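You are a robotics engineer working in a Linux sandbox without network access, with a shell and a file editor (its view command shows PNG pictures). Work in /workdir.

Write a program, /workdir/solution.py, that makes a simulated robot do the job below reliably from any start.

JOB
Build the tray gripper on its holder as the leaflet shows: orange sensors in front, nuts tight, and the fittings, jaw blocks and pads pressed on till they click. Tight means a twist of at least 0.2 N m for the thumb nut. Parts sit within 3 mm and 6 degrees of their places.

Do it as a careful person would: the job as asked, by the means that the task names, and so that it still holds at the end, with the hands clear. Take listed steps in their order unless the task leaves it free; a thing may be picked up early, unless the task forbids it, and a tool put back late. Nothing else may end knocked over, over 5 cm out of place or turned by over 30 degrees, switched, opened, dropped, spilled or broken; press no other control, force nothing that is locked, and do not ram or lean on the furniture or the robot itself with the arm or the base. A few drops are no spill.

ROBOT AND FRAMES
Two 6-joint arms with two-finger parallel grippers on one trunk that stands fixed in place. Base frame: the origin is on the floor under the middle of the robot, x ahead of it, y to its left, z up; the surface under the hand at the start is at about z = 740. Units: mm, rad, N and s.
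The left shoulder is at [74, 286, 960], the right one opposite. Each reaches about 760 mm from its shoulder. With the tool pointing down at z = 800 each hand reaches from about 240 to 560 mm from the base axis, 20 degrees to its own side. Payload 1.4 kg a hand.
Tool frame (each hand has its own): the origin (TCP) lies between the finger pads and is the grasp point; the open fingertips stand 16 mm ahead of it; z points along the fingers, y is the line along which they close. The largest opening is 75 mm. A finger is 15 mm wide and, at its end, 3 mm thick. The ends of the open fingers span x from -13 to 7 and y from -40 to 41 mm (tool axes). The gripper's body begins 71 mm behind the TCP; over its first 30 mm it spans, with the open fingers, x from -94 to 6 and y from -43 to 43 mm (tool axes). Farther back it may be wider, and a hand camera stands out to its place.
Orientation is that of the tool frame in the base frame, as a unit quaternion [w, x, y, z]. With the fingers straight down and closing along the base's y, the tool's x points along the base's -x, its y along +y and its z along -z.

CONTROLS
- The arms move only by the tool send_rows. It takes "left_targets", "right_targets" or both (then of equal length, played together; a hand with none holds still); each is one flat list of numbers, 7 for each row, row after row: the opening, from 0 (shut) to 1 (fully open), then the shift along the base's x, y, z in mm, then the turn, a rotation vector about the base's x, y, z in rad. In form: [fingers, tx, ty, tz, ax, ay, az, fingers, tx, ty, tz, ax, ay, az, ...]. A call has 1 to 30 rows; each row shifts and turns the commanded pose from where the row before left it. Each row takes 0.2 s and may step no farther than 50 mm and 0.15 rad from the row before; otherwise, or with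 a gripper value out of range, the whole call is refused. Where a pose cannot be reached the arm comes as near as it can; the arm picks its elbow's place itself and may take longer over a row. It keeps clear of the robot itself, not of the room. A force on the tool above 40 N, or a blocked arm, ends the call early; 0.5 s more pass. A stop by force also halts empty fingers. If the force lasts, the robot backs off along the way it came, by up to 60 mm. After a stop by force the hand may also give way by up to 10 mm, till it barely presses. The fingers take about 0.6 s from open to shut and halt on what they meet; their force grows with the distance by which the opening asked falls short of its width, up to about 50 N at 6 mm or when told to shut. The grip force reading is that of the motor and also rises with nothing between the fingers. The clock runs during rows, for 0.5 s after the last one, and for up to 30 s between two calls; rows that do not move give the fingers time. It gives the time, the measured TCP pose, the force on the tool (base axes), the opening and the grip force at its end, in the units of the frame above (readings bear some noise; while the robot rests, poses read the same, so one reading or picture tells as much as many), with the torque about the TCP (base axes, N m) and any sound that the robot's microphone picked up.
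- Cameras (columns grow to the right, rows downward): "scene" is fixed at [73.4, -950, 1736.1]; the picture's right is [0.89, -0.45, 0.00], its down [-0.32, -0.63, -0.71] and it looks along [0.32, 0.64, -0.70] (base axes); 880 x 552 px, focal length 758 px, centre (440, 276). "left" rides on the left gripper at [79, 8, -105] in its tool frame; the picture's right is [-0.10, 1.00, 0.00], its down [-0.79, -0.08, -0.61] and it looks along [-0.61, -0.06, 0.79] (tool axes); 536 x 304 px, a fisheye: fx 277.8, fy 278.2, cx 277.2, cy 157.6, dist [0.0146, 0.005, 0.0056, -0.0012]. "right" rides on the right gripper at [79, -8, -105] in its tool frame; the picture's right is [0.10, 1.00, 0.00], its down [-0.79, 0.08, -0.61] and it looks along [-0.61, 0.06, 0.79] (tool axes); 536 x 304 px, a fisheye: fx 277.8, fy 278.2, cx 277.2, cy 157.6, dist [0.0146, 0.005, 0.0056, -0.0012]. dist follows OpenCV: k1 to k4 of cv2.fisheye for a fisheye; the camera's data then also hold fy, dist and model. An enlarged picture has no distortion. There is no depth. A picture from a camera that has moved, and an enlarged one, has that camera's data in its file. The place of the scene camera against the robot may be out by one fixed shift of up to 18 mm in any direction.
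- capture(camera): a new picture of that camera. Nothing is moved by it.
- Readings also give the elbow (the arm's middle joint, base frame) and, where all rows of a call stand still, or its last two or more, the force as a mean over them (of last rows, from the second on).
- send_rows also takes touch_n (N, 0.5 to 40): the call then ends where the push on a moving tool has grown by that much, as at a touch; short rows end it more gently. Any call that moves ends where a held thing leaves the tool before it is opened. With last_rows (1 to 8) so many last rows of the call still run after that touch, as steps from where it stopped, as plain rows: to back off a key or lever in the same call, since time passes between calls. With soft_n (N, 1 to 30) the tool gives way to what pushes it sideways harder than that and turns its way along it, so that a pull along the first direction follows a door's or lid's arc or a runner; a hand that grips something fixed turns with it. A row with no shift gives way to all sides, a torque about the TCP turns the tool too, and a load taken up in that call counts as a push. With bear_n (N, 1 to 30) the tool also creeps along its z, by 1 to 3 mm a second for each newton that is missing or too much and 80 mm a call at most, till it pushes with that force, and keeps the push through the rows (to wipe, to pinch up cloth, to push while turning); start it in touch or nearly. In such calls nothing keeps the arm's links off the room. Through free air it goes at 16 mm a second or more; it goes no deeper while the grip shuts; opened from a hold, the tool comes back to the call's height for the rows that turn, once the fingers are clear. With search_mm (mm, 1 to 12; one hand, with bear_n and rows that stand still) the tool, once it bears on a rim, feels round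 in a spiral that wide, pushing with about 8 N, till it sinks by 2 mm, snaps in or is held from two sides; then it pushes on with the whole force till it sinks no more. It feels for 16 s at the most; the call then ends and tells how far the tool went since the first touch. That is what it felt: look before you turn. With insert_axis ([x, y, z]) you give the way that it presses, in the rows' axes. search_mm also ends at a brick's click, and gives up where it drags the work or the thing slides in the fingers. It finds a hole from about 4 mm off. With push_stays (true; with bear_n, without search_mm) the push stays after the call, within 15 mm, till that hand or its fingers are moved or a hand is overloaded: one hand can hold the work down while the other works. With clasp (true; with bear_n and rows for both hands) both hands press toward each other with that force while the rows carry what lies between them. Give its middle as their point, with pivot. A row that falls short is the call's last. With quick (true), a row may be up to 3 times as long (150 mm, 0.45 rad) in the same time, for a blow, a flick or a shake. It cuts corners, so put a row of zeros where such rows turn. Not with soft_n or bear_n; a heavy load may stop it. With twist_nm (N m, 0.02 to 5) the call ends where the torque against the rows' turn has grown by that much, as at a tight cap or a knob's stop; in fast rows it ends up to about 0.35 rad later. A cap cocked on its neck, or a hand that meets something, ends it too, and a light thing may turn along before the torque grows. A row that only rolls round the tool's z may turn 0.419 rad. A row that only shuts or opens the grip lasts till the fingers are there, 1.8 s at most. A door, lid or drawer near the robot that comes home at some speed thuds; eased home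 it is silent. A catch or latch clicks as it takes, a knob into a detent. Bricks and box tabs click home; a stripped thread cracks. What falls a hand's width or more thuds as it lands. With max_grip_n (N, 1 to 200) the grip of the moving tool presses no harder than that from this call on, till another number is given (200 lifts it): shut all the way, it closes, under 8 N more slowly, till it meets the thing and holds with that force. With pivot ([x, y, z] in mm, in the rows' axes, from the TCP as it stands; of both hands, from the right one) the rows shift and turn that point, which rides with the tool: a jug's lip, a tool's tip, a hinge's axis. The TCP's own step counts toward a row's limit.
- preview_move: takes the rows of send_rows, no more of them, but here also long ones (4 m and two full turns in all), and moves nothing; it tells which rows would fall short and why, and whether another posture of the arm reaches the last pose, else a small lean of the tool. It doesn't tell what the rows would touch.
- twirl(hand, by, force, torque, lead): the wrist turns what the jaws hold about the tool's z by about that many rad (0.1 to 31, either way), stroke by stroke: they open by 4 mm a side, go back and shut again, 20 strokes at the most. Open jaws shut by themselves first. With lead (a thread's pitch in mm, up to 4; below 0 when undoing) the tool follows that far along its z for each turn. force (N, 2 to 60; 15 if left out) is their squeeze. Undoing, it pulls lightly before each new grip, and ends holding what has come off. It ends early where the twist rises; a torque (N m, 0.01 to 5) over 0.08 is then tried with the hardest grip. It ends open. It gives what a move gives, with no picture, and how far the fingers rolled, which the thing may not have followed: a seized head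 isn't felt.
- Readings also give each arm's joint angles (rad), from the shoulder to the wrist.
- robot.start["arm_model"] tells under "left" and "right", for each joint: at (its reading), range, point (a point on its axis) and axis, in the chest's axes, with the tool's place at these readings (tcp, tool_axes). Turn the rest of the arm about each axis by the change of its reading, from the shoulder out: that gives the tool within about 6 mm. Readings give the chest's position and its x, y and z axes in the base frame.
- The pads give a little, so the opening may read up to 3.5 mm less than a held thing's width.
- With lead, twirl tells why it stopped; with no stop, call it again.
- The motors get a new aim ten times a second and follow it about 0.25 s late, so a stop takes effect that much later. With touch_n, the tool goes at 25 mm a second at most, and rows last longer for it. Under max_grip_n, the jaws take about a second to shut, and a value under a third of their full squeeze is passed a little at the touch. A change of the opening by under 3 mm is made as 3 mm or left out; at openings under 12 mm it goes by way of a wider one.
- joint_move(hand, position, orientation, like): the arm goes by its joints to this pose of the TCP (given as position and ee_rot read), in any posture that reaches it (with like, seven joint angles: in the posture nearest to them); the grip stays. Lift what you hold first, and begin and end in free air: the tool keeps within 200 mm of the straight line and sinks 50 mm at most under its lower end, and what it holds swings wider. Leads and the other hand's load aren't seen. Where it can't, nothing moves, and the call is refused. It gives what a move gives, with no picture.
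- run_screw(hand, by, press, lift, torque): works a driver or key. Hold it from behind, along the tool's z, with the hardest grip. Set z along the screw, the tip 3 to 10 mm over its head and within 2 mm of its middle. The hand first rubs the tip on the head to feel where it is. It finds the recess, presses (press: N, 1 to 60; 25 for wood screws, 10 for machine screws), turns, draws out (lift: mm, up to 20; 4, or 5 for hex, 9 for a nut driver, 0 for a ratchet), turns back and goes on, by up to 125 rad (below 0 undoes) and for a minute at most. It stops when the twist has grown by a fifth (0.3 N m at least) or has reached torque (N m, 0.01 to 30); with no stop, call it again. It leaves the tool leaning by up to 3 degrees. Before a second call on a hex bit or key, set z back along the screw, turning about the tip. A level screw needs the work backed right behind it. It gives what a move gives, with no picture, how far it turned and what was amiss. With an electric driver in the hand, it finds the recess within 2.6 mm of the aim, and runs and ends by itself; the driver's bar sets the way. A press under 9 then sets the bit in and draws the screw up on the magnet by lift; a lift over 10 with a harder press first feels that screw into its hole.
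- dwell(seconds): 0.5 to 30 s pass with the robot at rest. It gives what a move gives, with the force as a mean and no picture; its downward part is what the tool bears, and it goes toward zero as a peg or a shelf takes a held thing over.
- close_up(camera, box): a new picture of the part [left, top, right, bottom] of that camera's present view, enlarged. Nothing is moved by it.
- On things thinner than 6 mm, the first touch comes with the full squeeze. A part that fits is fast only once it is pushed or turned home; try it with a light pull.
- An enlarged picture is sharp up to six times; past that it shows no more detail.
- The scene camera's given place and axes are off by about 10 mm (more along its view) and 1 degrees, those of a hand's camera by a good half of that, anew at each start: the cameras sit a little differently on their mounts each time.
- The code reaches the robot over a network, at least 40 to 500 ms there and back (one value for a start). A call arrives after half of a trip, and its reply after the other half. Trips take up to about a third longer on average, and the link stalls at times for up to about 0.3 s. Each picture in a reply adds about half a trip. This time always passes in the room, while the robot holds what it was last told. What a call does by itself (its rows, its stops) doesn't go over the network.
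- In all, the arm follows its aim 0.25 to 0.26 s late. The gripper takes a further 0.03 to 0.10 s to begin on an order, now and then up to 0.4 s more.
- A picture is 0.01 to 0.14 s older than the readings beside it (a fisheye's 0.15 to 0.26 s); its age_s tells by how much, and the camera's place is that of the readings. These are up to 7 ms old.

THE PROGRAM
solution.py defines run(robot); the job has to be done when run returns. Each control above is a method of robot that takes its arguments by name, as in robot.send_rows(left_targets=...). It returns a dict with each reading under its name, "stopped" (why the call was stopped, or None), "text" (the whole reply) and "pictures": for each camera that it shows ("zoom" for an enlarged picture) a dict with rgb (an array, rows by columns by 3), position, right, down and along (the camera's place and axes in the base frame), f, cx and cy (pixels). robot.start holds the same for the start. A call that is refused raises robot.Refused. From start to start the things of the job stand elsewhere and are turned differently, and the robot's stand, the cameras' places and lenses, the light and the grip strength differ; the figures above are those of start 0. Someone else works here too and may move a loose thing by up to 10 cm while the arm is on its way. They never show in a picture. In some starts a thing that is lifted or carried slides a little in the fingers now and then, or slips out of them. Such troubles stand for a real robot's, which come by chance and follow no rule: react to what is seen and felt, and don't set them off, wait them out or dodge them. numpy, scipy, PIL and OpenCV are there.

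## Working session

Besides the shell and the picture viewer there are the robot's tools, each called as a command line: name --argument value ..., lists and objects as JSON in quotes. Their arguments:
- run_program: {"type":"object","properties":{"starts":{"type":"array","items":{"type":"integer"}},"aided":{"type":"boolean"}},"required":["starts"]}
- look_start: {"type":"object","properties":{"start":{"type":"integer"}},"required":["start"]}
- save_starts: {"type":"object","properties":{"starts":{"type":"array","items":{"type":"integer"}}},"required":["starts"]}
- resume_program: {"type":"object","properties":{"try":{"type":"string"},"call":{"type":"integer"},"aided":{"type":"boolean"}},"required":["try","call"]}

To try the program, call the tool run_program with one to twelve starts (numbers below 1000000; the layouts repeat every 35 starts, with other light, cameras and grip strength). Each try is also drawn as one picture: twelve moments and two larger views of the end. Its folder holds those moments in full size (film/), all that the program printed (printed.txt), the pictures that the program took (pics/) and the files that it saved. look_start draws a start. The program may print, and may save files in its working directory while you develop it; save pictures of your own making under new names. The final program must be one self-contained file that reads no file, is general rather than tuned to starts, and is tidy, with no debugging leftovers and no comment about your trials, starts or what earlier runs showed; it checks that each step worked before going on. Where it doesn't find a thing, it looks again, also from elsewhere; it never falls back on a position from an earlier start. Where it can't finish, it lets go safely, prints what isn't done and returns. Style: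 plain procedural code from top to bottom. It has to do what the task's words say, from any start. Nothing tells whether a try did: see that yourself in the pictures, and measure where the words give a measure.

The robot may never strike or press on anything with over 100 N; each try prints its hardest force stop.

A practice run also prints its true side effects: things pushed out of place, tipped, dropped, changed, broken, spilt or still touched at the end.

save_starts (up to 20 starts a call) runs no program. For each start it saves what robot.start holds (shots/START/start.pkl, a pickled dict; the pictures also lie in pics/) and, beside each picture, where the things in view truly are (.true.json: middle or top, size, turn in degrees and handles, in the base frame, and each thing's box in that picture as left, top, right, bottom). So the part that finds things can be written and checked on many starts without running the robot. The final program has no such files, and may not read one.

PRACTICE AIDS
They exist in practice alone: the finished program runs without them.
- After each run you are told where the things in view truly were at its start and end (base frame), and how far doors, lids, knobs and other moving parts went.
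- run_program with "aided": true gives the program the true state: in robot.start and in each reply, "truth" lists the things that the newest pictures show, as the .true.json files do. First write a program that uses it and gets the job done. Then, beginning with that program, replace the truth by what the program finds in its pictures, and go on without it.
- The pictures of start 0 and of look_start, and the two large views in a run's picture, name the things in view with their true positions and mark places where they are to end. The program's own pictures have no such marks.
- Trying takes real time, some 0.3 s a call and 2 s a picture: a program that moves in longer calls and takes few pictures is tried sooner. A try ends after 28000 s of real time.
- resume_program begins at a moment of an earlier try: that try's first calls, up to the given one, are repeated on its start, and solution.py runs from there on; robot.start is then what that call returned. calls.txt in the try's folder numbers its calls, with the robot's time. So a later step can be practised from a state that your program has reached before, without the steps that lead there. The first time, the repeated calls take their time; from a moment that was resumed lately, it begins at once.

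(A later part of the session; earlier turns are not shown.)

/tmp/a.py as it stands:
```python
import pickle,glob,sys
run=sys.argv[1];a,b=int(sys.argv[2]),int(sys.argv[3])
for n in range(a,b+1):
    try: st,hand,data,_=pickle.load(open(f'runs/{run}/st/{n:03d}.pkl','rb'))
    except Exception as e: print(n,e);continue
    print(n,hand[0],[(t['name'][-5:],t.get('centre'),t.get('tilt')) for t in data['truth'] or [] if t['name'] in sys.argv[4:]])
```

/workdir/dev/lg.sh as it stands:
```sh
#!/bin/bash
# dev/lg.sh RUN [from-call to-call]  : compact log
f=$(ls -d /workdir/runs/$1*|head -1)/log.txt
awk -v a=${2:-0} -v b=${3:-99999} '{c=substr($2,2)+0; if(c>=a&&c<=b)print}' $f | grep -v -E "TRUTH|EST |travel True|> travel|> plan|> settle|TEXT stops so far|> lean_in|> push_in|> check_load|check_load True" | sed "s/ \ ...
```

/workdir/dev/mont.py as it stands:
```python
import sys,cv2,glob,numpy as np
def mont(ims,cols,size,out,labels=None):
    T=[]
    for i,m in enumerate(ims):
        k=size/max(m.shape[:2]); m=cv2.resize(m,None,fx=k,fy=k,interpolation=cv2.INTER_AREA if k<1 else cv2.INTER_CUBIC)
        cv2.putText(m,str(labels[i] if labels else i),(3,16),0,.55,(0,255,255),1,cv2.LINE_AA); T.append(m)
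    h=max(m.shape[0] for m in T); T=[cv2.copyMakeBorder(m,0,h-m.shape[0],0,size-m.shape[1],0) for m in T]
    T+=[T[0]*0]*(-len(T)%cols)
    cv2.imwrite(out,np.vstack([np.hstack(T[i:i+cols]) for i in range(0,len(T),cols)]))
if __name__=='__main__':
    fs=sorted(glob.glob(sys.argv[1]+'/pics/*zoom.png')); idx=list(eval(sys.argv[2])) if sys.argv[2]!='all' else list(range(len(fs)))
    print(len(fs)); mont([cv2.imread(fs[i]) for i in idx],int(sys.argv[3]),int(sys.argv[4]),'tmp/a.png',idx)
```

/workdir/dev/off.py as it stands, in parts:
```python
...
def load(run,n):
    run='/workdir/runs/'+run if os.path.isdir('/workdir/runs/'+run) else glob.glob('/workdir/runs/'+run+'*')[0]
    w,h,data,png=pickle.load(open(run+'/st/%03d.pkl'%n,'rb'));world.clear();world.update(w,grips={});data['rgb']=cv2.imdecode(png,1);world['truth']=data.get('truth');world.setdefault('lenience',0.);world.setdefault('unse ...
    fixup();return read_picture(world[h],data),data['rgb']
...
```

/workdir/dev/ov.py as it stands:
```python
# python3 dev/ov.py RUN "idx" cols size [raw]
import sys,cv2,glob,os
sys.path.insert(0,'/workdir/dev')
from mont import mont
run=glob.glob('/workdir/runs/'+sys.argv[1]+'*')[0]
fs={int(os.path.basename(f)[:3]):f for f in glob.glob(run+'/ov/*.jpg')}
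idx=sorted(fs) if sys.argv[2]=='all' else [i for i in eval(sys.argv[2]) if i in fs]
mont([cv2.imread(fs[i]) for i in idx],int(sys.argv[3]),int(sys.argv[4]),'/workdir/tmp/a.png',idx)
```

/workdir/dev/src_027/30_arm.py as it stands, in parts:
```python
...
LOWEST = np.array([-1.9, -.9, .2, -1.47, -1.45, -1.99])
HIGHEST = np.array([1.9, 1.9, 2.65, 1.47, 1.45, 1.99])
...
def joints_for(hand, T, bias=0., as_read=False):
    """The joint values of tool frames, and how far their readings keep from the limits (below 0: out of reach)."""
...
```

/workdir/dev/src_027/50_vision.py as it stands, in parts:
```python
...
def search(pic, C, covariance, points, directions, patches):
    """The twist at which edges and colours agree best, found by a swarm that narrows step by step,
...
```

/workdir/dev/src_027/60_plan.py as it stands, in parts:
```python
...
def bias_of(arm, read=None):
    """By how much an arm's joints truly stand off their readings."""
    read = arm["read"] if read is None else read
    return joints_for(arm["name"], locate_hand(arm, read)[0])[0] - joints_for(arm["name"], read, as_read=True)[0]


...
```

```bash
cd /workdir; W=190 dev/lg.sh 027_start54 224 256 | grep -E "fit|PIC" | cut -c1-190; python3 /tmp/a.py 027_start43 29 29 'dowel pin' 'rubber buffer'; python3 /tmp/a.py 027_start43 39 41 'dowel pin' 'rubber buffer'; W=250 dev/lg.sh 027_start43 73 80 | cut -c1-250 | head -24; sed -n 330,372p src/50_vision.py
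```

```text
c224 PIC 86 l zoom f976
c224 fit head n145 e0.79 c0.92 s6.3 r8 [1. -1.5 0.9] 0.2deg
c224 fit head wobble n145 e0.80 c0.92 s1.6 r28 [0.9 -1.6 1. ] 0.3deg
c224 fit jaw n69 e0.94 c1.00 s2.7 r2 [-0.5 0.2 -0.8] 0.2deg
c224 fit nut n104 e0.94 c1.00 s0.3 r15 [-0.3 -0.3 0.5] 0.3deg
c232 PIC 87 l zoom f1011
c232 fit head n90 e0.09 c0.67 s2.8 r7 [-0.8 0.8 -0.3] 0.2deg
c232 fit head wobble n86 e0.74 c0.58 s13.2 r32 [-8.1 3.2 -7.2] 2.0deg
c232 fit jaw n69 e0.09 c0.56 s3.2 r3 [-0.7 -0.8 -1.6] 0.2deg
c232 fit jaw wobble n56 e0.93 c1.00 s7.9 r16 [-8.9 3.6 -9.3] 1.7deg
c232 fit nut n102 e0.90 c1.00 s9.7 r23 [-0.7 1.3 -4.7] 15.0deg
c240 PIC 88 l zoom f1012
c240 fit head n80 e0.84 c1.00 s9.4 r7 [0.6 1.3 0.8] 0.4deg
c240 fit head wobble n80 e0.84 c1.00 s2.8 r33 [0.6 1.3 0.8] 0.4deg
c240 fit jaw n81 e0.90 c1.00 s4.3 r2 [0.9 0. 0.8] 0.2deg
c240 fit nut n103 e0.95 c1.00 s5.2 r18 [0.8 -0. -0.5] 0.8deg
c244 PIC 89 l zoom f990
c244 fit head n94 e0.66 c1.00 s15.8 r8 [-1.4 -2.8 0. ] 0.4deg
c244 fit head wobble n94 e0.76 c1.00 s3.8 r31 [-1.9 -2.5 0.5] 0.6deg
c244 fit nut n102 e0.91 c1.00 s3.4 r18 [-0.5 0.1 -1.3] 1.0deg
c252 PIC 90 l zoom f1014
c252 fit head n75 e0.17 c0.67 s7.7 r9 [-1.8 -0.7 -1.3] 0.4deg
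c252 fit head wobble n90 e0.76 c0.70 s12.6 r34 [-7.3 2.4 -7. ] 1.8deg
c252 fit jaw n58 e0.91 c1.00 s5.9 r5 [2.5 -1.5 1.2] 0.7deg
c252 fit nut n102 e0.88 c1.00 s4.1 r19 [-0.1 0.4 -1.4] 0.6deg
c256 PIC 91 l zoom f968
c256 fit head n100 e0.16 c0.67 s4.6 r4 [0.2 -0.9 0.3] 0.1deg
c256 fit head wobble n108 e0.84 c0.94 s10.8 r29 [7.4 -0.3 3.8] 2.3deg
c256 fit nut n31 e0.94 c1.00 s4.9 r14 [-0.4 0.3 -0.4] 12.7deg
29 r [('l pin', [360.0, -226.0, 755.0], 0), ('uffer', [418.0, -317.0, 757.0], 0), ('l pin', [473.0, 65.0, 755.0], 0), ('uffer', [362.0, -154.0, 756.0], 0)]
39 r [('l pin', [360.0, -226.0, 755.0], 0), ('uffer', [418.0, -317.0, 757.0], 0), ('l pin', [445.0, -63.0, 783.0], 0), ('uffer', [362.0, -154.0, 756.0], 0)]
40 r [('l pin', [360.0, -226.0, 755.0], 0), ('uffer', [418.0, -317.0, 757.0], 0), ('l pin', [445.0, -63.0, 783.0], 0), ('uffer', [362.0, -154.0, 756.0], 0)]
41 r [('l pin', [357.0, -227.0, 784.0], 0), ('uffer', [418.0, -317.0, 757.0], 0), ('l pin', [445.0, -63.0, 783.0], 0), ('uffer', [362.0, -154.0, 756.0], 0)]
c73 PIC 38 r zoom f1220
c73 fit holder n231 e0.91 c0.91 s0.5 r1 [-0.3 -0.5 0.4] 0.1deg
c73 fit jaw n117 e0.81 c1.00 s0.2 r1 [0.1 0.2 -0.1] 0.1deg
c73 fit jaw n59 e1.00 c1.00 s0.9 r1 [0.1 0.2 0.1] 0.2deg
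c73 fit nut n42 e0.90 c1.00 s0.3 r1 [-0.1 -0. 0.1] 0.1deg
c73 fit dowel n23 e0.87 c1.00 s0.9 r2 [0. -0. 0.4] 0.5deg
c73 < look_at_seat True [0. -0. 0.5] yaw-30.0 tilt0.2
c73 < find_on_seat True [0. -0. 0.5] yaw0.0 tilt0.2
c73 < install True 
c73 > make_fast dowel dowel
c73 < make_fast True 
c73 < fit_part True 
c73 SNAP call 71
c73 > fit_part dowel
c73 > next_leg dowel arr
c73 < next_leg tuple [361. -229. 756.] cost2.5 right w8.0 sl0 sk0,0 t9s0>t9s0 final
c73 > take dowel leg
c74 l n18 o18 [-148.7 444. 176.1] -> t99.0 [288.3, 396.0, 1012.5] F [-0.1, 1.2, -0.6] gap 17.6 0.0 
c75 r n14 o18 [67.3 173.2 -199.4] -> t102.4 [362.4, -229.3, 814.1] F [0.0, -0.3, 0.1] gap 18.2 0.0 
c76 PIC 39 r zoom f985
c76 fit buffer n57 e0.89 c0.95 s1.7 r6 [-0.4 1. -0.1] 0.2deg
c76 fit dowel n54 e0.91 c1.00 s1.3 r2 [-0.2 0.3 -0.1] 0.2deg
c77 r n6 o18 [-1.2 6.8 -39.6] -> t104.5 [362.8, -223.2, 774.2] F [-0.9, -0.2, 1.4] gap 18.2 0.1 
c78 PIC 40 r zoom f1001
def take_bearings(pic, but=()):
    """Takes in the things that stand about in a picture: the firm ones first, and of those the ones that show best."""
    view, shown, count = inverse(pose(pic["arm"]["camera"])), [], 0
    for thing in things():
        body, C = SHAPES[thing["kind"]], view @ pose(thing)
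        if thing["kind"] == "leaflet" or any(thing is b for b in but) or thing["on"] and thing["on"]["kind"] == "hand":
            continue
        corners = apply(C, body["edges"][::4, :3])
        large = body["radius"] * pic["f"][0] / length(corners.mean(0)) > 30
        if large and (inside(pic, project(pic, corners)) & (corners[:, 2] > 10)).mean() > .25:
            points = in_view(pic, body, C, bodies(but=[thing]))[0]
            firm = thing["kind"] in FIXTURES or thing["on"] is not None and thing["kind"] not in ("plate", "pad")
            shown += [(not firm, -len(points) * min(body["radius"], 50), thing)] * (len(points) > 24)
    for _, _, thing in sorted(shown, key=lambda entry: entry[:2]):
        if count < 5:
            count += observe(pic, thing, [0.] * (count == 0 and thing["kind"] != "plate"), pic["arm"], .63)
    return count


# ---------------------------------------------------------------------------------- finding things

def forget_the_gone(pic):
    """Gives up the places of loose parts where the picture shows the bare table instead."""
    for thing in loose_things():
        C = relation(thing, pic["arm"]["camera"])[0]
        patches = in_view(pic, SHAPES[thing["kind"]], C, bodies(but=[thing]))[2]
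        green = look_up(pic["colours"], 0, project(pic, apply(C, patches[:, :3])), GREEN)
        if thing.get("seen") != world["pictures"] and length(C[:3, 3]) < 400 and green.sum() > 2 + .45 * len(green):
            forget(thing)


def table_points(pic, pixels, height=0.):
    """Where the rays of pixels meet a level at that height over the table."""
    camera = pose(pic["arm"]["camera"])
    way = rays(pic, pixels) @ camera[:3, :3].T
    return camera[:3, 3] + way * ((TABLE + height - camera[2, 3]) / np.minimum(way[:, 2], -.05))[:, None]


def note_table(pic):
    """Takes in where a whole view shows the table's top."""
    camera, points = pose(pic["arm"]["camera"]), TABLE_GRID * [1, 1, 0] + TABLE * Z
    pixels = project(pic, apply(inverse(camera), points))
    shown = inside(pic, pixels) & (length(points - camera[:3, 3]) < 650) & ~hidden(camera[:3, 3], points, bodies() + hands_in(pic))
```

```bash
cd /workdir; cat src/30_arm.py; cat dev/off.py | head -50; cat > /tmp/b.py <<'E'
import sys;sys.path.insert(0,'/workdir/dev')
from off import *
import off
for n in range(85,94):
    pic=load('027_start54',n)
    pic=pic[0] if isinstance(pic,tuple) else pic
    arm=pic['arm'];q,m=joints_for(arm['name'],arm['read'],as_read=True)
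    print(n,arm['name'],q.round(3),m.round(3),arm['read'][:3,3].round(1),bias_of(arm).round(3))
print(LOWEST,HIGHEST)
E
python3 /tmp/b.py
```

```text
# ---------------------------------------------------------------------------------- the arms
# Joint values: swing, upper arm from the vertical, elbow bend, wrist pitch, side tilt, roll.

BASE = {"left": np.array([60., 300., 960.]), "right": np.array([60., -300., 960.])}
UPPER_ARM, FOREARM, WRIST_LINK, FOREARM_KINK = 264., 252.3, 74., .2402
WRIST = np.array([-43.7, 0., -166.3])  # in the tool frame
LOWEST = np.array([-1.9, -.9, .2, -1.47, -1.45, -1.99])
HIGHEST = np.array([1.9, 1.9, 2.65, 1.47, 1.45, 1.99])
STIFFNESS = np.array([350, 520, 320, 28, 25, 15]) * 1e3  # N mm per rad

# An idle arm waits here, out of the way, with its camera on the holder.
PARKED = {"left": np.array([.82, -.15, 1.72, 1.28, -.87, 1.2]), "right": np.array([-.82, -.15, 1.72, 1.28, .87, -1.2])}


def mount_of(hand, as_read=False):
    """The frame in which an arm truly stands, or the one that its readings take for granted."""
    return shift(BASE[hand]) if as_read else shift(BASE[hand]) @ twist(world["x"][world[hand]["mount"]])


def joints_for(hand, T, bias=0., as_read=False):
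    """The joint values of tool frames, and how far their readings keep from the limits (below 0: out of reach)."""
    T = inverse(mount_of(hand, as_read)) @ T
    w, z = apply(T, WRIST), T[..., :3, 2]
    swing = np.arctan2(w[..., 1], w[..., 0])
    out = np.stack([np.cos(swing), np.sin(swing), 0 * swing], axis=-1)
    side = np.cross(Z, out)
    lean = (z * side).sum(-1)
    pitch = np.arctan2((z * out).sum(-1), z[..., 2]) % (2 * np.pi)
    r = (w * out).sum(-1) - 20 - WRIST_LINK * np.sin(pitch)
    h = w[..., 2] - WRIST_LINK * np.cos(pitch)
    cosine = (r * r + h * h - UPPER_ARM ** 2 - FOREARM ** 2) / (2 * UPPER_ARM * FOREARM)
    bend = np.arccos(np.clip(cosine, -1, 1))
    upper = np.arctan2(r, h) - np.arctan2(FOREARM * np.sin(bend), UPPER_ARM + FOREARM * np.cos(bend))
    level = side - z * lean[..., None]
    roll = np.arctan2((level * T[..., :3, 0]).sum(-1), (level * T[..., :3, 1]).sum(-1))
    q = np.stack([swing, upper, bend, pitch - upper - bend - FOREARM_KINK, np.arcsin(np.clip(lean, -1, 1)), roll], axis=-1)
    return q, np.minimum(np.minimum(q - bias - LOWEST, HIGHEST - q + bias).min(-1), (509.5 - np.hypot(r, h)) / 25)


def skeleton(hand, q, as_read=False):
    """The tool frames of joint values, with a point on each joint's axis and the axes."""
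    swing, upper, bend, wrist, lean, roll = (q[..., i, None] for i in range(6))
    out = np.cos(swing) * X + np.sin(swing) * Y
    side = np.cross(Z, out)
    link = [np.sin(a) * out + np.cos(a) * Z for a in (upper, upper + bend, upper + bend + FOREARM_KINK + wrist)]
    shoulder, mount = 20 * out, mount_of(hand, as_read)
    elbow = shoulder + UPPER_ARM * link[0]
    cuff = elbow + FOREARM * link[1]
    centre = cuff + WRIST_LINK * link[2]
    z = np.cos(lean) * link[2] + np.sin(lean) * side
    level = np.cos(lean) * side - np.sin(lean) * link[2]
    y = np.cos(roll) * level + np.sin(roll) * np.cross(z, level)
    R = np.stack([np.cross(y, z), y, z], axis=-1)
    points = np.stack([0 * out, shoulder, elbow, cuff, centre, centre], axis=-2)
    axes = np.stack([Z + 0 * out, side, side, side, np.cross(link[2], side), z], axis=-2)
    return mount @ frame(R, centre - R @ WRIST), apply(mount, points), axes @ mount[:3, :3].T


def gravity_torques(T, points, axes, load):
    """The torque of the links' weight and of the load (kg) on each joint, in N m."""
    masses = (((points[1] + points[2]) / 2, 1.4, 2), ((points[2] + points[3]) / 2, 1., 3), (points[3], .45, 4),
              (points[4], .4, 5), (apply(T, (-40, 0, -100)), .9, 6), (T[:3, 3], load, 6))
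    return sum((np.cross(p - points, -Z) * axes).sum(1) * mass * 9.81e-3 * (np.arange(6) < joints) for p, mass, joints in masses)


# offline: load the state saved at a picture.  from off import *; pic,rgb=load('007_start0',14)
import sys,glob,pickle,os,time
sys.path.insert(0,'/workdir/dev')
import sol
from sol import *
from mont import mont
np.set_printoptions(precision=2,suppress=True,linewidth=200)
def desc(T): return f"{T[:3,3].round(1)} yaw{np.arctan2(T[1,0],T[0,0])/DEG:.1f} tilt{np.arccos(np.clip(T[2,2],-1,1))/DEG:.1f}"
def fixup():
    for t in world['things']: t.setdefault('doubtful',False)
    for h in HANDS:
        if 'mount' not in world[h]: world[h]['mount']=new_errors(np.zeros(6),1e-10*np.eye(6))
def load(run,n):
    run='/workdir/runs/'+run if os.path.isdir('/workdir/runs/'+run) else glob.glob('/workdir/runs/'+run+'*')[0]
    w,h,data,png=pickle.load(open(run+'/st/%03d.pkl'%n,'rb'));world.clear();world.update(w,grips={});data['rgb']=cv2.imdecode(png,1);world['truth']=data.get('truth');world.setdefault('lenience',0.);world.setdefault('unseen',np.ones(len(TABLE_GRID)));[(t.setdefault('last',None),t.setdefault('misses',0)) for t in world['things']];world.setdefault('green',np.ones(len(TABLE_GRID)))
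    fixup();return read_picture(world[h],data),data['rgb']
def overlay(pic,rgb,k=1,extra=(),only=None,gain=1.25):
    im=cv2.resize(cv2.convertScaleAbs(np.asarray(rgb)[...,::-1].copy(),alpha=gain),None,fx=k,fy=k,interpolation=cv2.INTER_CUBIC)
    L=[(pic['hand'] if t['kind']=='hand' else SHAPES[t['kind']],relation(t,pic['arm']['camera'])[0],bodies(but=[t]),(0,0,255) if t.get('seen')==world['pictures'] else (0,255,255)) for t in (things()+[pic['arm']] if only is None else only)]
    for body,C,bl,col in L+[(b,C,[],(255,0,255)) for b,C in extra]:
        p,d,_=in_view(pic,body,C,bl)
        for a in project(pic,apply(C,p)): cv2.circle(im,tuple(int(v) for v in ((a+.5)*k-.5)*16),14+4*k,col,-1,cv2.LINE_AA,4)
    return im
def fd(f): return None if not f else f"n{f['count']} e{f['edges']:.2f} c{f['colours']:.2f} s{f['surprise']:.1f} "+(f"pin{f['pinned']} m{f['merit']:.2f}" if 'merit' in f else '')
def show(ims,cols,size,labels=None): mont(ims,cols,size,'/workdir/tmp/a.png',labels)
def topview(mark=None,tools=(),c=None,r=260,k=1.2):
    c=(middle(mark) if c is None else c)[:2];n=int(2*r*k);im=np.full((n,n,3),(120,150,110),np.uint8);px=lambda p:np.c_[(c[1]-p[:,1]+r)*k,(c[0]-p[:,0]+r)*k].astype(np.int32)
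    S=[(apply(pose(t),s),t is mark) for t in things() for s in SHAPES[t['kind']]['solids']]
    for p,m in sorted(S,key=lambda s:s[0][:,2].max()):
        h=cv2.convexHull(px(p));v=int(min(255,60+(p[:,2].max()-TABLE)*1.6));cv2.fillConvexPoly(im,h,(0,0,255) if m else (v,v,v));cv2.polylines(im,[h],True,(0,0,0))
    for T,g in tools:
        for s in hand_shape(g)['solids']: cv2.polylines(im,[cv2.convexHull(px(apply(T,s)))],True,(255,0,0))
    for h in HANDS: cv2.circle(im,tuple(int(v) for v in px(BASE[h][None])[0]),int(490*k),(0,255,255))
    return im
85 right [-0.83 -0.17  1.71  1.24  0.89 -1.21] 0.233 [ 298.  -405.  1016.6] [ 0.01  0.02  0.    0.06 -0.02 -0.  ]
86 left [-0.49  1.03  0.41  1.39  0.47 -1.27] 0.081 [520.2  99.8 885.4] [ 0.01  0.01  0.   -0.09 -0.03  0.04]
87 left [-0.45  1.06  0.52  1.25  0.47 -1.25] 0.225 [533.6 110.7 848.1] [ 0.01  0.01 -0.   -0.08 -0.03  0.05]
88 left [-0.45  1.07  0.53  1.25  0.46 -1.25] 0.218 [527.7 113.3 839.6] [ 0.01  0.01 -0.01 -0.1  -0.03  0.04]
89 left [-0.36  0.8   1.01  0.69 -0.12  0.24] 0.784 [535.5 113.3 847.8] [ 0.    0.01 -0.   -0.08 -0.02  0.04]
90 left [-0.45  1.07  0.52  1.23  0.46 -1.24] 0.236 [533.7 111.6 839.7] [ 0.01  0.01 -0.   -0.09 -0.03  0.05]
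91 left [-0.45  1.06  0.54  1.36  0.44 -1.19] 0.114 [499.2 123.6 840.2] [ 0.01  0.01 -0.01 -0.1  -0.03  0.05]
92 left [-0.49  1.02  0.45  1.35  0.47 -1.29] 0.119 [522.4  98.9 879.8] [ 0.    0.01 -0.   -0.08 -0.03  0.05]
93 left [-0.45  1.06  0.54  1.23  0.46 -1.24] 0.245 [533.4 112.9 841.7] [ 0.01  0.01 -0.   -0.09 -0.03  0.04]
[-1.9  -0.9   0.2  -1.47 -1.45 -1.99] [1.9  1.9  2.65 1.47 1.45 1.99]
```

```bash
cd /workdir; python3 dev/ov.py 027_start54 "[86,87,88,89,90,91]" 3 520; python3 /tmp/a.py 027_start54 86 93 'thumb nut' 'gripper head' | sed 's/\.0//g'; grep -E " c2(2[5-9]|3[0-5]) " runs/027_start54/log.txt | grep -E "TEXT" | cut -c1-300
```

```text
86 l [(' head', [530, 150, 810], 0), ('b nut', [449, 175, 747], 0), ('b nut', [530, 108, 835], 0)]
87 l [(' head', [530, 150, 810], 0), ('b nut', [449, 175, 747], 0), ('b nut', [530, 108, 834], 0)]
88 l [(' head', [529, 150, 810], 0), ('b nut', [449, 175, 747], 0), ('b nut', [530, 108, 832], 0)]
89 l [(' head', [530, 150, 810], 0), ('b nut', [449, 175, 747], 0), ('b nut', [530, 108, 832], 0)]
90 l [(' head', [530, 150, 810], 0), ('b nut', [449, 175, 747], 0), ('b nut', [530, 108, 830], 0)]
91 l [(' head', [530, 150, 810], 0), ('b nut', [449, 175, 747], 0), ('b nut', [530, 108, 830], 0)]
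92 l [(' head', [530, 150, 810], 0), ('b nut', [449, 175, 747], 0), ('b nut', [530, 108, 830], 0)]
93 l [(' head', [530, 150, 810], 0), ('b nut', [449, 175, 747], 0), ('b nut', [530, 108, 829], 0)]
```

View /workdir/tmp/a.png

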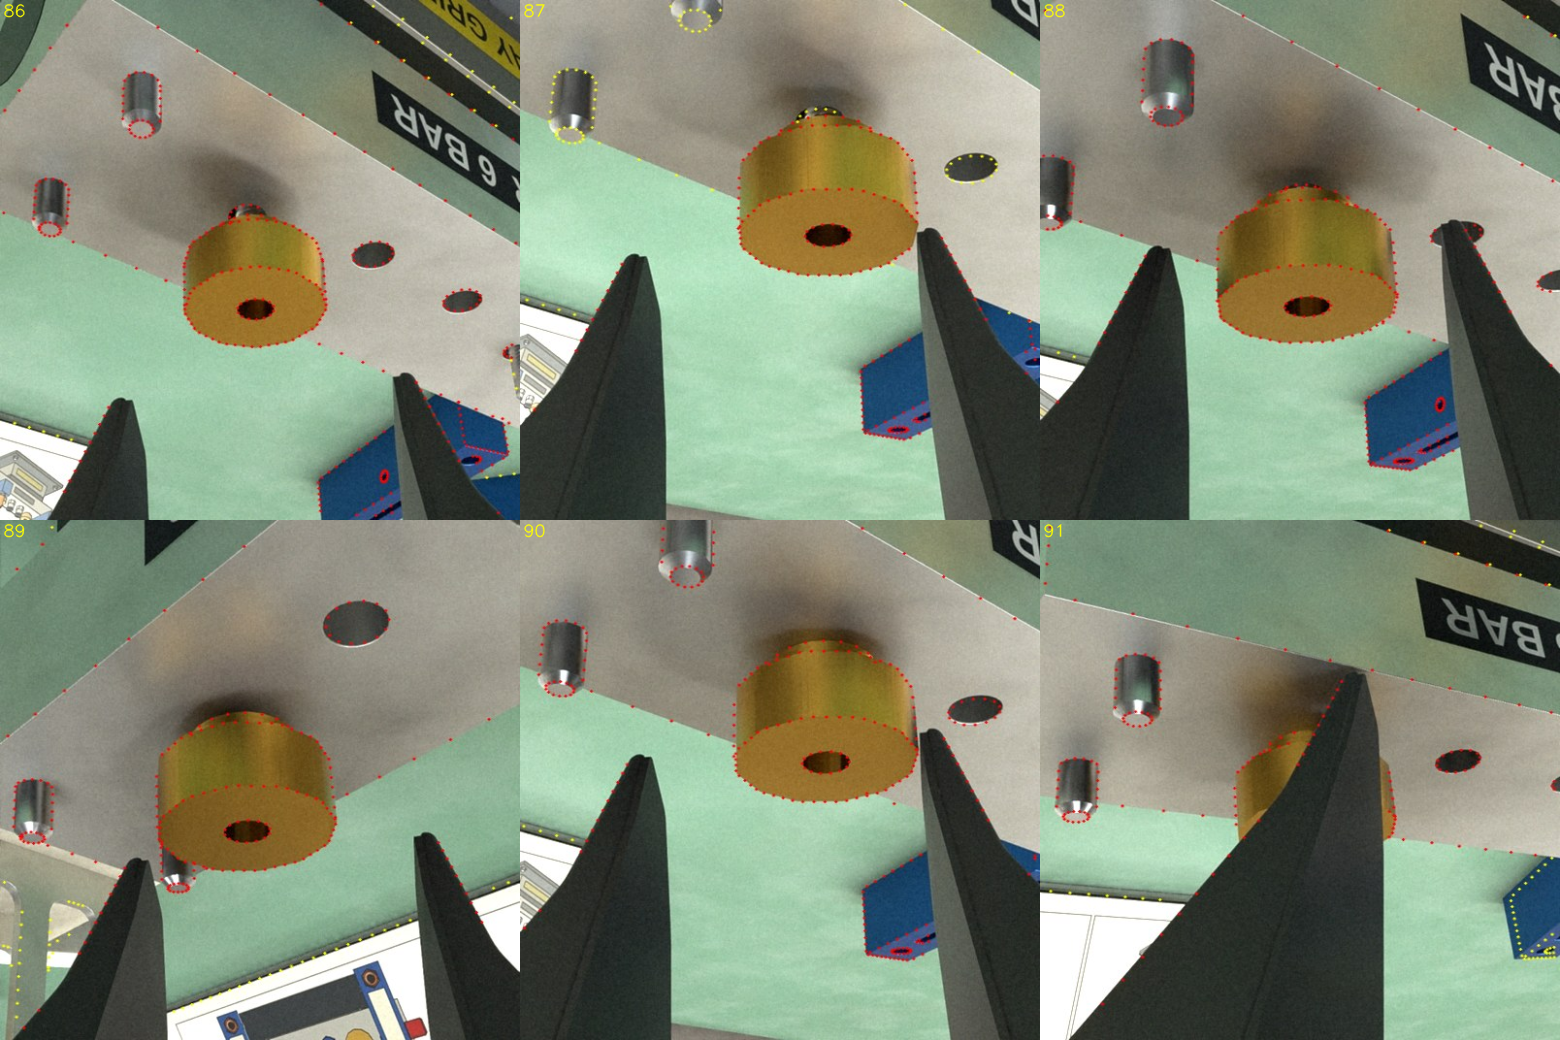

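```bash
cd /workdir; for r in runs/027_*; do python3 - $r <<'E'
import sys,re,numpy as np,pickle,glob
r=sys.argv[1];L=open(r+'/log.txt').read().split('\n')
# latency estimate: clock difference of set_jaws-like single rows; residual of first fit after quick strokes
res=[];last=None;dt=[];prev=None
for l in L:
    m=re.search(r'send_ (\w) n(\d+) .*-> t([\d.]+)',l)
    if m:
        t=float(m[3])
        if prev and int(m[2])>=4 and 'touch' not in l and 'bear' not in l and 'row' not in l: dt.append(t-prev-.2*int(m[2])-.5)
        prev=t;last='quick' if 'quick' in l and int(m[2])>8 else None
    elif 'PIC' in l: prev=None
    m=re.search(r'fit head wobble.*\[(.*)\]',l) or re.search(r'fit head  n.*e0\.[7-9].*\[(.*)\]',l)
    if m and last: res.append(round(np.linalg.norm(np.array(m[1].split(),float)),1));last=None
age=[pickle.load(open(f,'rb'))[2].get('age_s') for f in sorted(glob.glob(r+'/st/*.pkl'))[40:44]]
print(r[-7:],'lat %.2f'%np.percentile(dt,20),age,res)
E
done
```

```text
start35 lat 0.30 [0.159, 0.232, 0.181, 0.186] [np.float64(0.8), np.float64(0.5), np.float64(0.3), np.float64(0.7), np.float64(0.1), np.float64(0.2)]
start37 lat 0.10 [0.156, 0.213, 0.214, 0.2] [np.float64(0.8), np.float64(0.1), np.float64(0.2), np.float64(0.8), np.float64(0.2), np.float64(0.4)]
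start38 lat 0.20 [0.22, 0.201, 0.202, 0.192] [np.float64(0.7), np.float64(0.5), np.float64(0.4), np.float64(0.8), np.float64(0.7), np.float64(0.7), np.float64(0.4)]
start39 lat 0.20 [0.226, 0.231, 0.227, 0.206] [np.float64(0.5), np.float64(0.7), np.float64(0.4), np.float64(1.1), np.float64(0.5), np.float64(0.3)]
start40 lat 0.20 [0.236, 0.232, 0.211, 0.218] [np.float64(0.7), np.float64(0.2), np.float64(0.3), np.float64(0.5), np.float64(0.5), np.float64(0.3)]
start43 lat 0.10 [0.215, 0.208, 0.202, 0.197] [np.float64(0.7), np.float64(0.9), np.float64(0.5), np.float64(1.6), np.float64(0.5), np.float64(0.2)]
start44 lat 0.40 [0.233, 0.198, 0.241, 0.188] [np.float64(0.9), np.float64(0.5), np.float64(0.6), np.float64(0.8), np.float64(0.9), np.float64(0.6)]
start45 lat 0.10 [0.231, 0.247, 0.231, 0.246] [np.float64(0.3), np.float64(0.2), np.float64(0.6), np.float64(0.6), np.float64(1.0), np.float64(0.5), np.float64(0.2)]
start46 lat 0.10 [0.209, 0.196, 0.223, 0.208] [np.float64(0.8), np.float64(0.3), np.float64(0.4), np.float64(1.3), np.float64(0.8), np.float64(0.9)]
start51 lat 0.10 [0.203, 0.184, 0.202, 0.202] [np.float64(0.7), np.float64(0.3), np.float64(0.3), np.float64(1.0), np.float64(1.3), np.float64(1.1)]
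start53 lat 0.10 [0.224, 0.175, 0.242, 0.203] [np.float64(1.2), np.float64(0.5), np.float64(0.6), np.float64(0.8), np.float64(0.6), np.float64(0.4)]
start54 lat 0.10 [0.168, 0.184, 0.179, 0.205] [np.float64(11.3), np.float64(1.6), np.float64(10.4), np.float64(8.3), np.float64(1.0), np.float64(0.8), np.float64(0.3)]
```

```bash
cd /workdir; W=150 dev/lg.sh 027_start43 248 312 | grep -E "fit nut|PIC|lean_in|push_in|bear" | cut -c1-150 | head -70; python3 /tmp/a.py 027_start43 93 112 'thumb nut' | sed 's/\.0//g'| cut -c1-120
```

```text
c251 PIC 92 l zoom f1001
c251 fit nut n62 e0.92 c1.00 s2.8 r4 [-0.1 -0.2 0.9] 0.3deg
c253 PIC 93 l zoom f992
c253 fit nut n62 e0.84 c1.00 s1.6 r2 [-0.1 -0.3 0.7] 0.2deg
c253 fit nut wide n62 e0.82 c1.00 s1.2 r20 [-0.3 -0.8 1.4] 0.4deg
c253 fit nut wide n62 e0.82 c1.00 s1.4 r49 [-0.3 -0.9 1.4] 0.6deg
c254 PIC 94 r zoom f1141
c254 fit nut n106 e0.88 c1.00 s0.3 r1 [0.1 -0. 0.1] 0.1deg
c254 fit nut n71 e0.96 c1.00 s3.9 r1 [0.1 -0.6 1. ] 0.2deg
c256 PIC 95 l zoom f1001
c256 fit nut n62 e0.84 c0.95 s1.5 r3 [-0.1 -0.3 0.2] 0.3deg
c256 fit nut wide n62 e0.81 c1.00 s1.5 r20 [-0.2 -0.6 0.7] 0.6deg
c256 fit nut wide n62 e0.81 c0.95 s1.8 r50 [-0.2 -0.6 0.7] 0.7deg
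c257 PIC 96 r zoom f1145
c257 fit nut n106 e0.87 c1.00 s0.4 r1 [0.1 0.1 0.1] 0.2deg
c257 fit nut n72 e0.94 c0.92 s1.9 r1 [-0.1 0.4 -0.5] 0.4deg
c261 < lean_in 13.52 [-0.1 0.6 13.5] yaw74.6 tilt0.5
c263 PIC 97 l zoom f1001
c263 fit nut n62 e0.89 c1.00 s1.4 r3 [-0.1 -0.2 0.4] 0.2deg
c264 PIC 98 r zoom f1142
c264 fit nut n106 e0.90 c1.00 s0.3 r1 [0.1 0. 0.1] 0.2deg
c264 fit nut n71 e0.96 c0.96 s2.1 r1 [0.1 -0.2 0.6] 0.4deg
c268 < lean_in 13.54 [0.9 1.6 13.5] yaw75.2 tilt0.9
c270 PIC 99 l zoom f1001
c270 fit nut n62 e0.82 c0.95 s1.2 r3 [-0.1 -0.3 0.2] 0.2deg
c270 fit nut wide n62 e0.81 c0.95 s1.2 r20 [-0.1 -0.5 0.6] 0.3deg
c270 fit nut wide n62 e0.82 c1.00 s1.6 r49 [-0.2 -0.5 0.6] 0.6deg
c271 PIC 100 r zoom f1143
c271 fit nut n106 e0.86 c1.00 s0.4 r1 [0.1 0. -0.1] 0.2deg
c271 fit nut n71 e0.96 c0.96 s0.5 r1 [0.1 -0.2 0.1] 0.2deg
c275 < lean_in 13.65 [1. 2.4 13.7] yaw74.9 tilt0.6
c277 PIC 101 l zoom f1001
c277 fit nut n62 e0.84 c1.00 s1.5 r3 [-0.1 -0.1 0.3] 0.2deg
c277 fit nut wide n62 e0.85 c1.00 s1.6 r20 [-0.2 -0.4 0.7] 0.5deg
c277 fit nut wide n62 e0.85 c1.00 s2.1 r50 [-0.2 -0.4 0.7] 0.7deg
c278 PIC 102 r zoom f1147
c278 fit nut n106 e0.89 c1.00 s0.2 r1 [0.1 0. -0.1] 0.2deg
c278 fit nut n71 e0.93 c0.96 s0.2 r1 [0.1 -0. -0. ] 0.3deg
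c282 < lean_in 13.67 [-1.2 1.9 13.7] yaw75.3 tilt0.3
c284 PIC 103 l zoom f1001
c284 fit nut n62 e0.87 c1.00 s0.9 r3 [-0. -0.1 0.1] 0.3deg
c285 PIC 104 r zoom f1142
c285 fit nut n106 e0.87 c1.00 s0.3 r1 [0.1 -0. -0. ] 0.1deg
c285 fit nut n71 e0.93 c0.96 s0.7 r1 [0.1 -0.1 0. ] 0.4deg
c289 < lean_in 13.57 [1.1 -1.2 13.6] yaw75.1 tilt0.1
c290 < push_in 13.8 [1. -1.4 13.8] yaw75.1 tilt0.2
c292 < lean_in 13.6 [1.3 0.3 13.6] yaw75.2 tilt0.7
c293 < push_in 14.34 [-0.3 -0.2 14.3] yaw75.0 tilt0.7
c294 PIC 105 l zoom f1002
c294 fit nut n62 e0.82 c0.95 s1.1 r3 [-0.1 -0.2 0.3] 0.3deg
c294 fit nut wide n62 e0.79 c0.95 s1.0 r20 [-0.2 -0.5 0.7] 0.6deg
c294 fit nut wide n62 e0.81 c1.00 s1.1 r50 [-0.2 -0.6 0.8] 0.7deg
c295 PIC 106 r zoom f1143
c295 fit nut n106 e0.90 c1.00 s0.9 r1 [0.1 -0. -0.2] 0.1deg
c295 fit nut n71 e0.94 c0.96 s0.8 r1 [0.1 -0.2 0.3] 0.3deg
c296 l n2 o0 [0. 0. 0.] {'bear_n': 9, 'search_mm': 8, 'insert_axis': [0.0, -0.0, -1.0]} -> t478.3 [424.6, -3.5, 855.1] F [0.7, -2.5, 6.0] gap 23.1 50.
c297 < push_in 13.87 [-1.6 0.6 13.9] yaw75.3 tilt3.5
c298 PIC 107 l zoom f1002
c298 fit nut n62 e0.84 c0.95 s1.0 r3 [-0.1 -0.1 0.3] 0.2deg
c298 fit nut wide n62 e0.82 c0.95 s0.9 r20 [-0.2 -0.4 0.7] 0.3deg
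c298 fit nut wide n62 e0.82 c0.95 s1.1 r47 [-0.2 -0.5 0.8] 0.4deg
c299 PIC 108 r zoom f1137
c299 fit nut n106 e0.90 c1.00 s0.2 r1 [0.1 -0. -0.1] 0.1deg
c299 fit nut n70 e0.96 c1.00 s0.3 r1 [0. 0.2 -0.2] 0.2deg
c301 < lean_in 13.45 [-1.8 -0.1 13.5] yaw75.3 tilt4.0
c302 < push_in 13.96 [-2.3 -1.3 14. ] yaw75.3 tilt4.3
c303 PIC 109 l zoom f1003
c303 fit nut n62 e0.89 c1.00 s1.1 r3 [-0. -0.1 0.2] 0.2deg
c304 PIC 110 r zoom f1137
c304 fit nut n106 e0.90 c1.00 s0.3 r1 [0.1 -0. -0.1] 0.1deg
93 l [('b nut', [429, -7, 871], 1)]
94 r [('b nut', [429, -7, 871], 1)]
95 l [('b nut', [429, -9, 846], 1)]
96 r [('b nut', [429, -9, 846], 1)]
97 l [('b nut', [429, -10, 846], 1)]
98 r [('b nut', [429, -10, 846], 1)]
99 l [('b nut', [430, -9, 843], 1)]
100 r [('b nut', [430, -9, 843], 1)]
101 l [('b nut', [431, -6, 843], 0)]
102 r [('b nut', [431, -6, 843], 1)]
103 l [('b nut', [428, -7, 844], 1)]
104 r [('b nut', [428, -7, 844], 1)]
105 l [('b nut', [430, -10, 844], 1)]
106 r [('b nut', [430, -10, 844], 1)]
107 l [('b nut', [427, -9, 843], 4)]
108 r [('b nut', [427, -9, 843], 4)]
109 l [('b nut', [428, -9, 843], 4)]
110 r [('b nut', [428, -9, 843], 4)]
111 l [('b nut', [431, -8, 870], 0)]
112 r [('b nut', [431, -8, 870], 0)]
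```

```bash
cd /workdir; f() { python3 dev/sm.py $1/ | sed 's/ sk0,0//g; s/GO_AND_SEE/G/g; s/ !check_load(c[0-9]*)//g' | cut -c1-520; }; f 027_start51 | head -5; f 027_start39 | grep -E "^pad"; f 027_start46 | grep -E "^pad|STOP"; grep -E "find_fallen True|< settle.*|nudge|forget" runs/027_start51/log.txt | awk '{c=substr($2,2)+0; if(c>20&&c<200)print}' | cut -c1-170 | tail -22; python3 - <<'E'
import json,glob
for f in glob.glob('/workdir/shots/16/pics/*scene*.true.json')[:1]:
    d=json.load(open(f));d=d if isinstance(d,list) else d.get('things',d)
    print([(t['name'],t.get('centre'),t.get('tilt')) for t in d if 'dowel' in t['name']])
E
```

```text
== 027_start51
survey 164.3 p 39  G G FALLEN
dowel c54 p39: [l t18s0>t18s0] L7.5 p1.45 @[0. -0. 0.4] y0.0 t0.2  52s
dowel c77 p47: NONE NUDGE !nudge(c77) FORGET(dowel c77) G - - - G - - - G - - - - G - - - G - - - G - - - - G - G FOUND [l t9s0>t9s0] L7.08 p1.14 @[0.1 0. 0.5] y-0.0 t0.4  324s
adapter c159 p103: [l t9s0>t9s0] L52.6 L46.9 p0.84 @[-0.4 0.2 0. ] y0.0 t0.2  69s
pad c636 p205: [r t18s0>t18s2] L10.9 L6.07 p1.72 L0.96 <snap> L-0.8 @[0. 0. -0.6] y-1.3 t0.6  130s
pad c681 p220: [r t18s0>t18s0 sl1] !take(c683) [r t1s0>t0s0 sl2 LAY] !take(c692) [r t0s0>t0s0 sl2 LAY] !take(c701) [r t0s0>t0s0 sl2 LAY] NUDGE FORGET(pad c709) G FOUND [r t27s0>t27s0] L3.76 p1.68 L0.95 <snap> L-0.5 @[0. -0. -0.] y0.3 t0.5  160s
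fitting c300 p101: [r t27s0>t27s0] L8.35 p1.74 L0.64 L-0.3 <snap> L-2.3 STOP(c328 row 1: the force on the tool passed its limit at 40 N (the r) @[0. 0. 0.] y-0.0 t0.2  98s
pad c628 p209: [r t27s0>t27s0] L10.4 L7.3 L1.2 p0.96 L0.31 <snap> L-1.2 @[0.1 0. 0. ] y-0.4 t0.7  148s
pad c677 p224: [r t36s0>t36s0 LAY] [l t18s0>t18s1] L9.65 L10.3 L11.0 L10.0 L10.8 p11.2 L11.0 p10.7 FEEL p9.02 L4.78 p0.6 L0.09 <snap> L-1.7 @[0.2 -0. -0.2] y-0.1 t0.2  307s
  75.9 c29   < settle None [327.2 326.9 740. ] yaw-2.6 tilt0.1 mid [327.2 326.9 760. ] n313 e0.81 c1.00 sc0.53
  78.6 c30   < settle None [428.2 191.8 740. ] yaw-41.7 tilt0.0 mid [428.2 191.8 747.5] n98 e0.86 c1.00 sc0.26
  89.4 c34   < settle None [494.8 397.1 740. ] yaw164.7 tilt0.1 mid [494.8 397.1 745. ] n133 e0.99 c0.83 sc0.28
  96.8 c38   < settle None [571.8 221.4 752.1] yaw-135.5 tilt90.2 mid [560.6 232.8 752. ] n156 e0.96 c1.00 sc0.33
 164.3 c54   < find_fallen True [576.9  32.5 752. ] yaw91.3 tilt90.0 mid [592.9  32.9 752. ] on None
 218.9 c77   > nudge dowel
 220.8 c77   < nudge False 
 220.8 c77   > forget dowel
 220.8 c77   < forget None 
 480.2 c133   < settle None [344.5 178.8 740. ] yaw155.2 tilt0.0 mid [344.5 178.8 755.3] n63 e0.90 c1.00 sc0.27
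[('dowel pin', [351.0, 127.0, 755.0], 0), ('dowel pin', [341.0, 179.0, 755.0], 0)]
```

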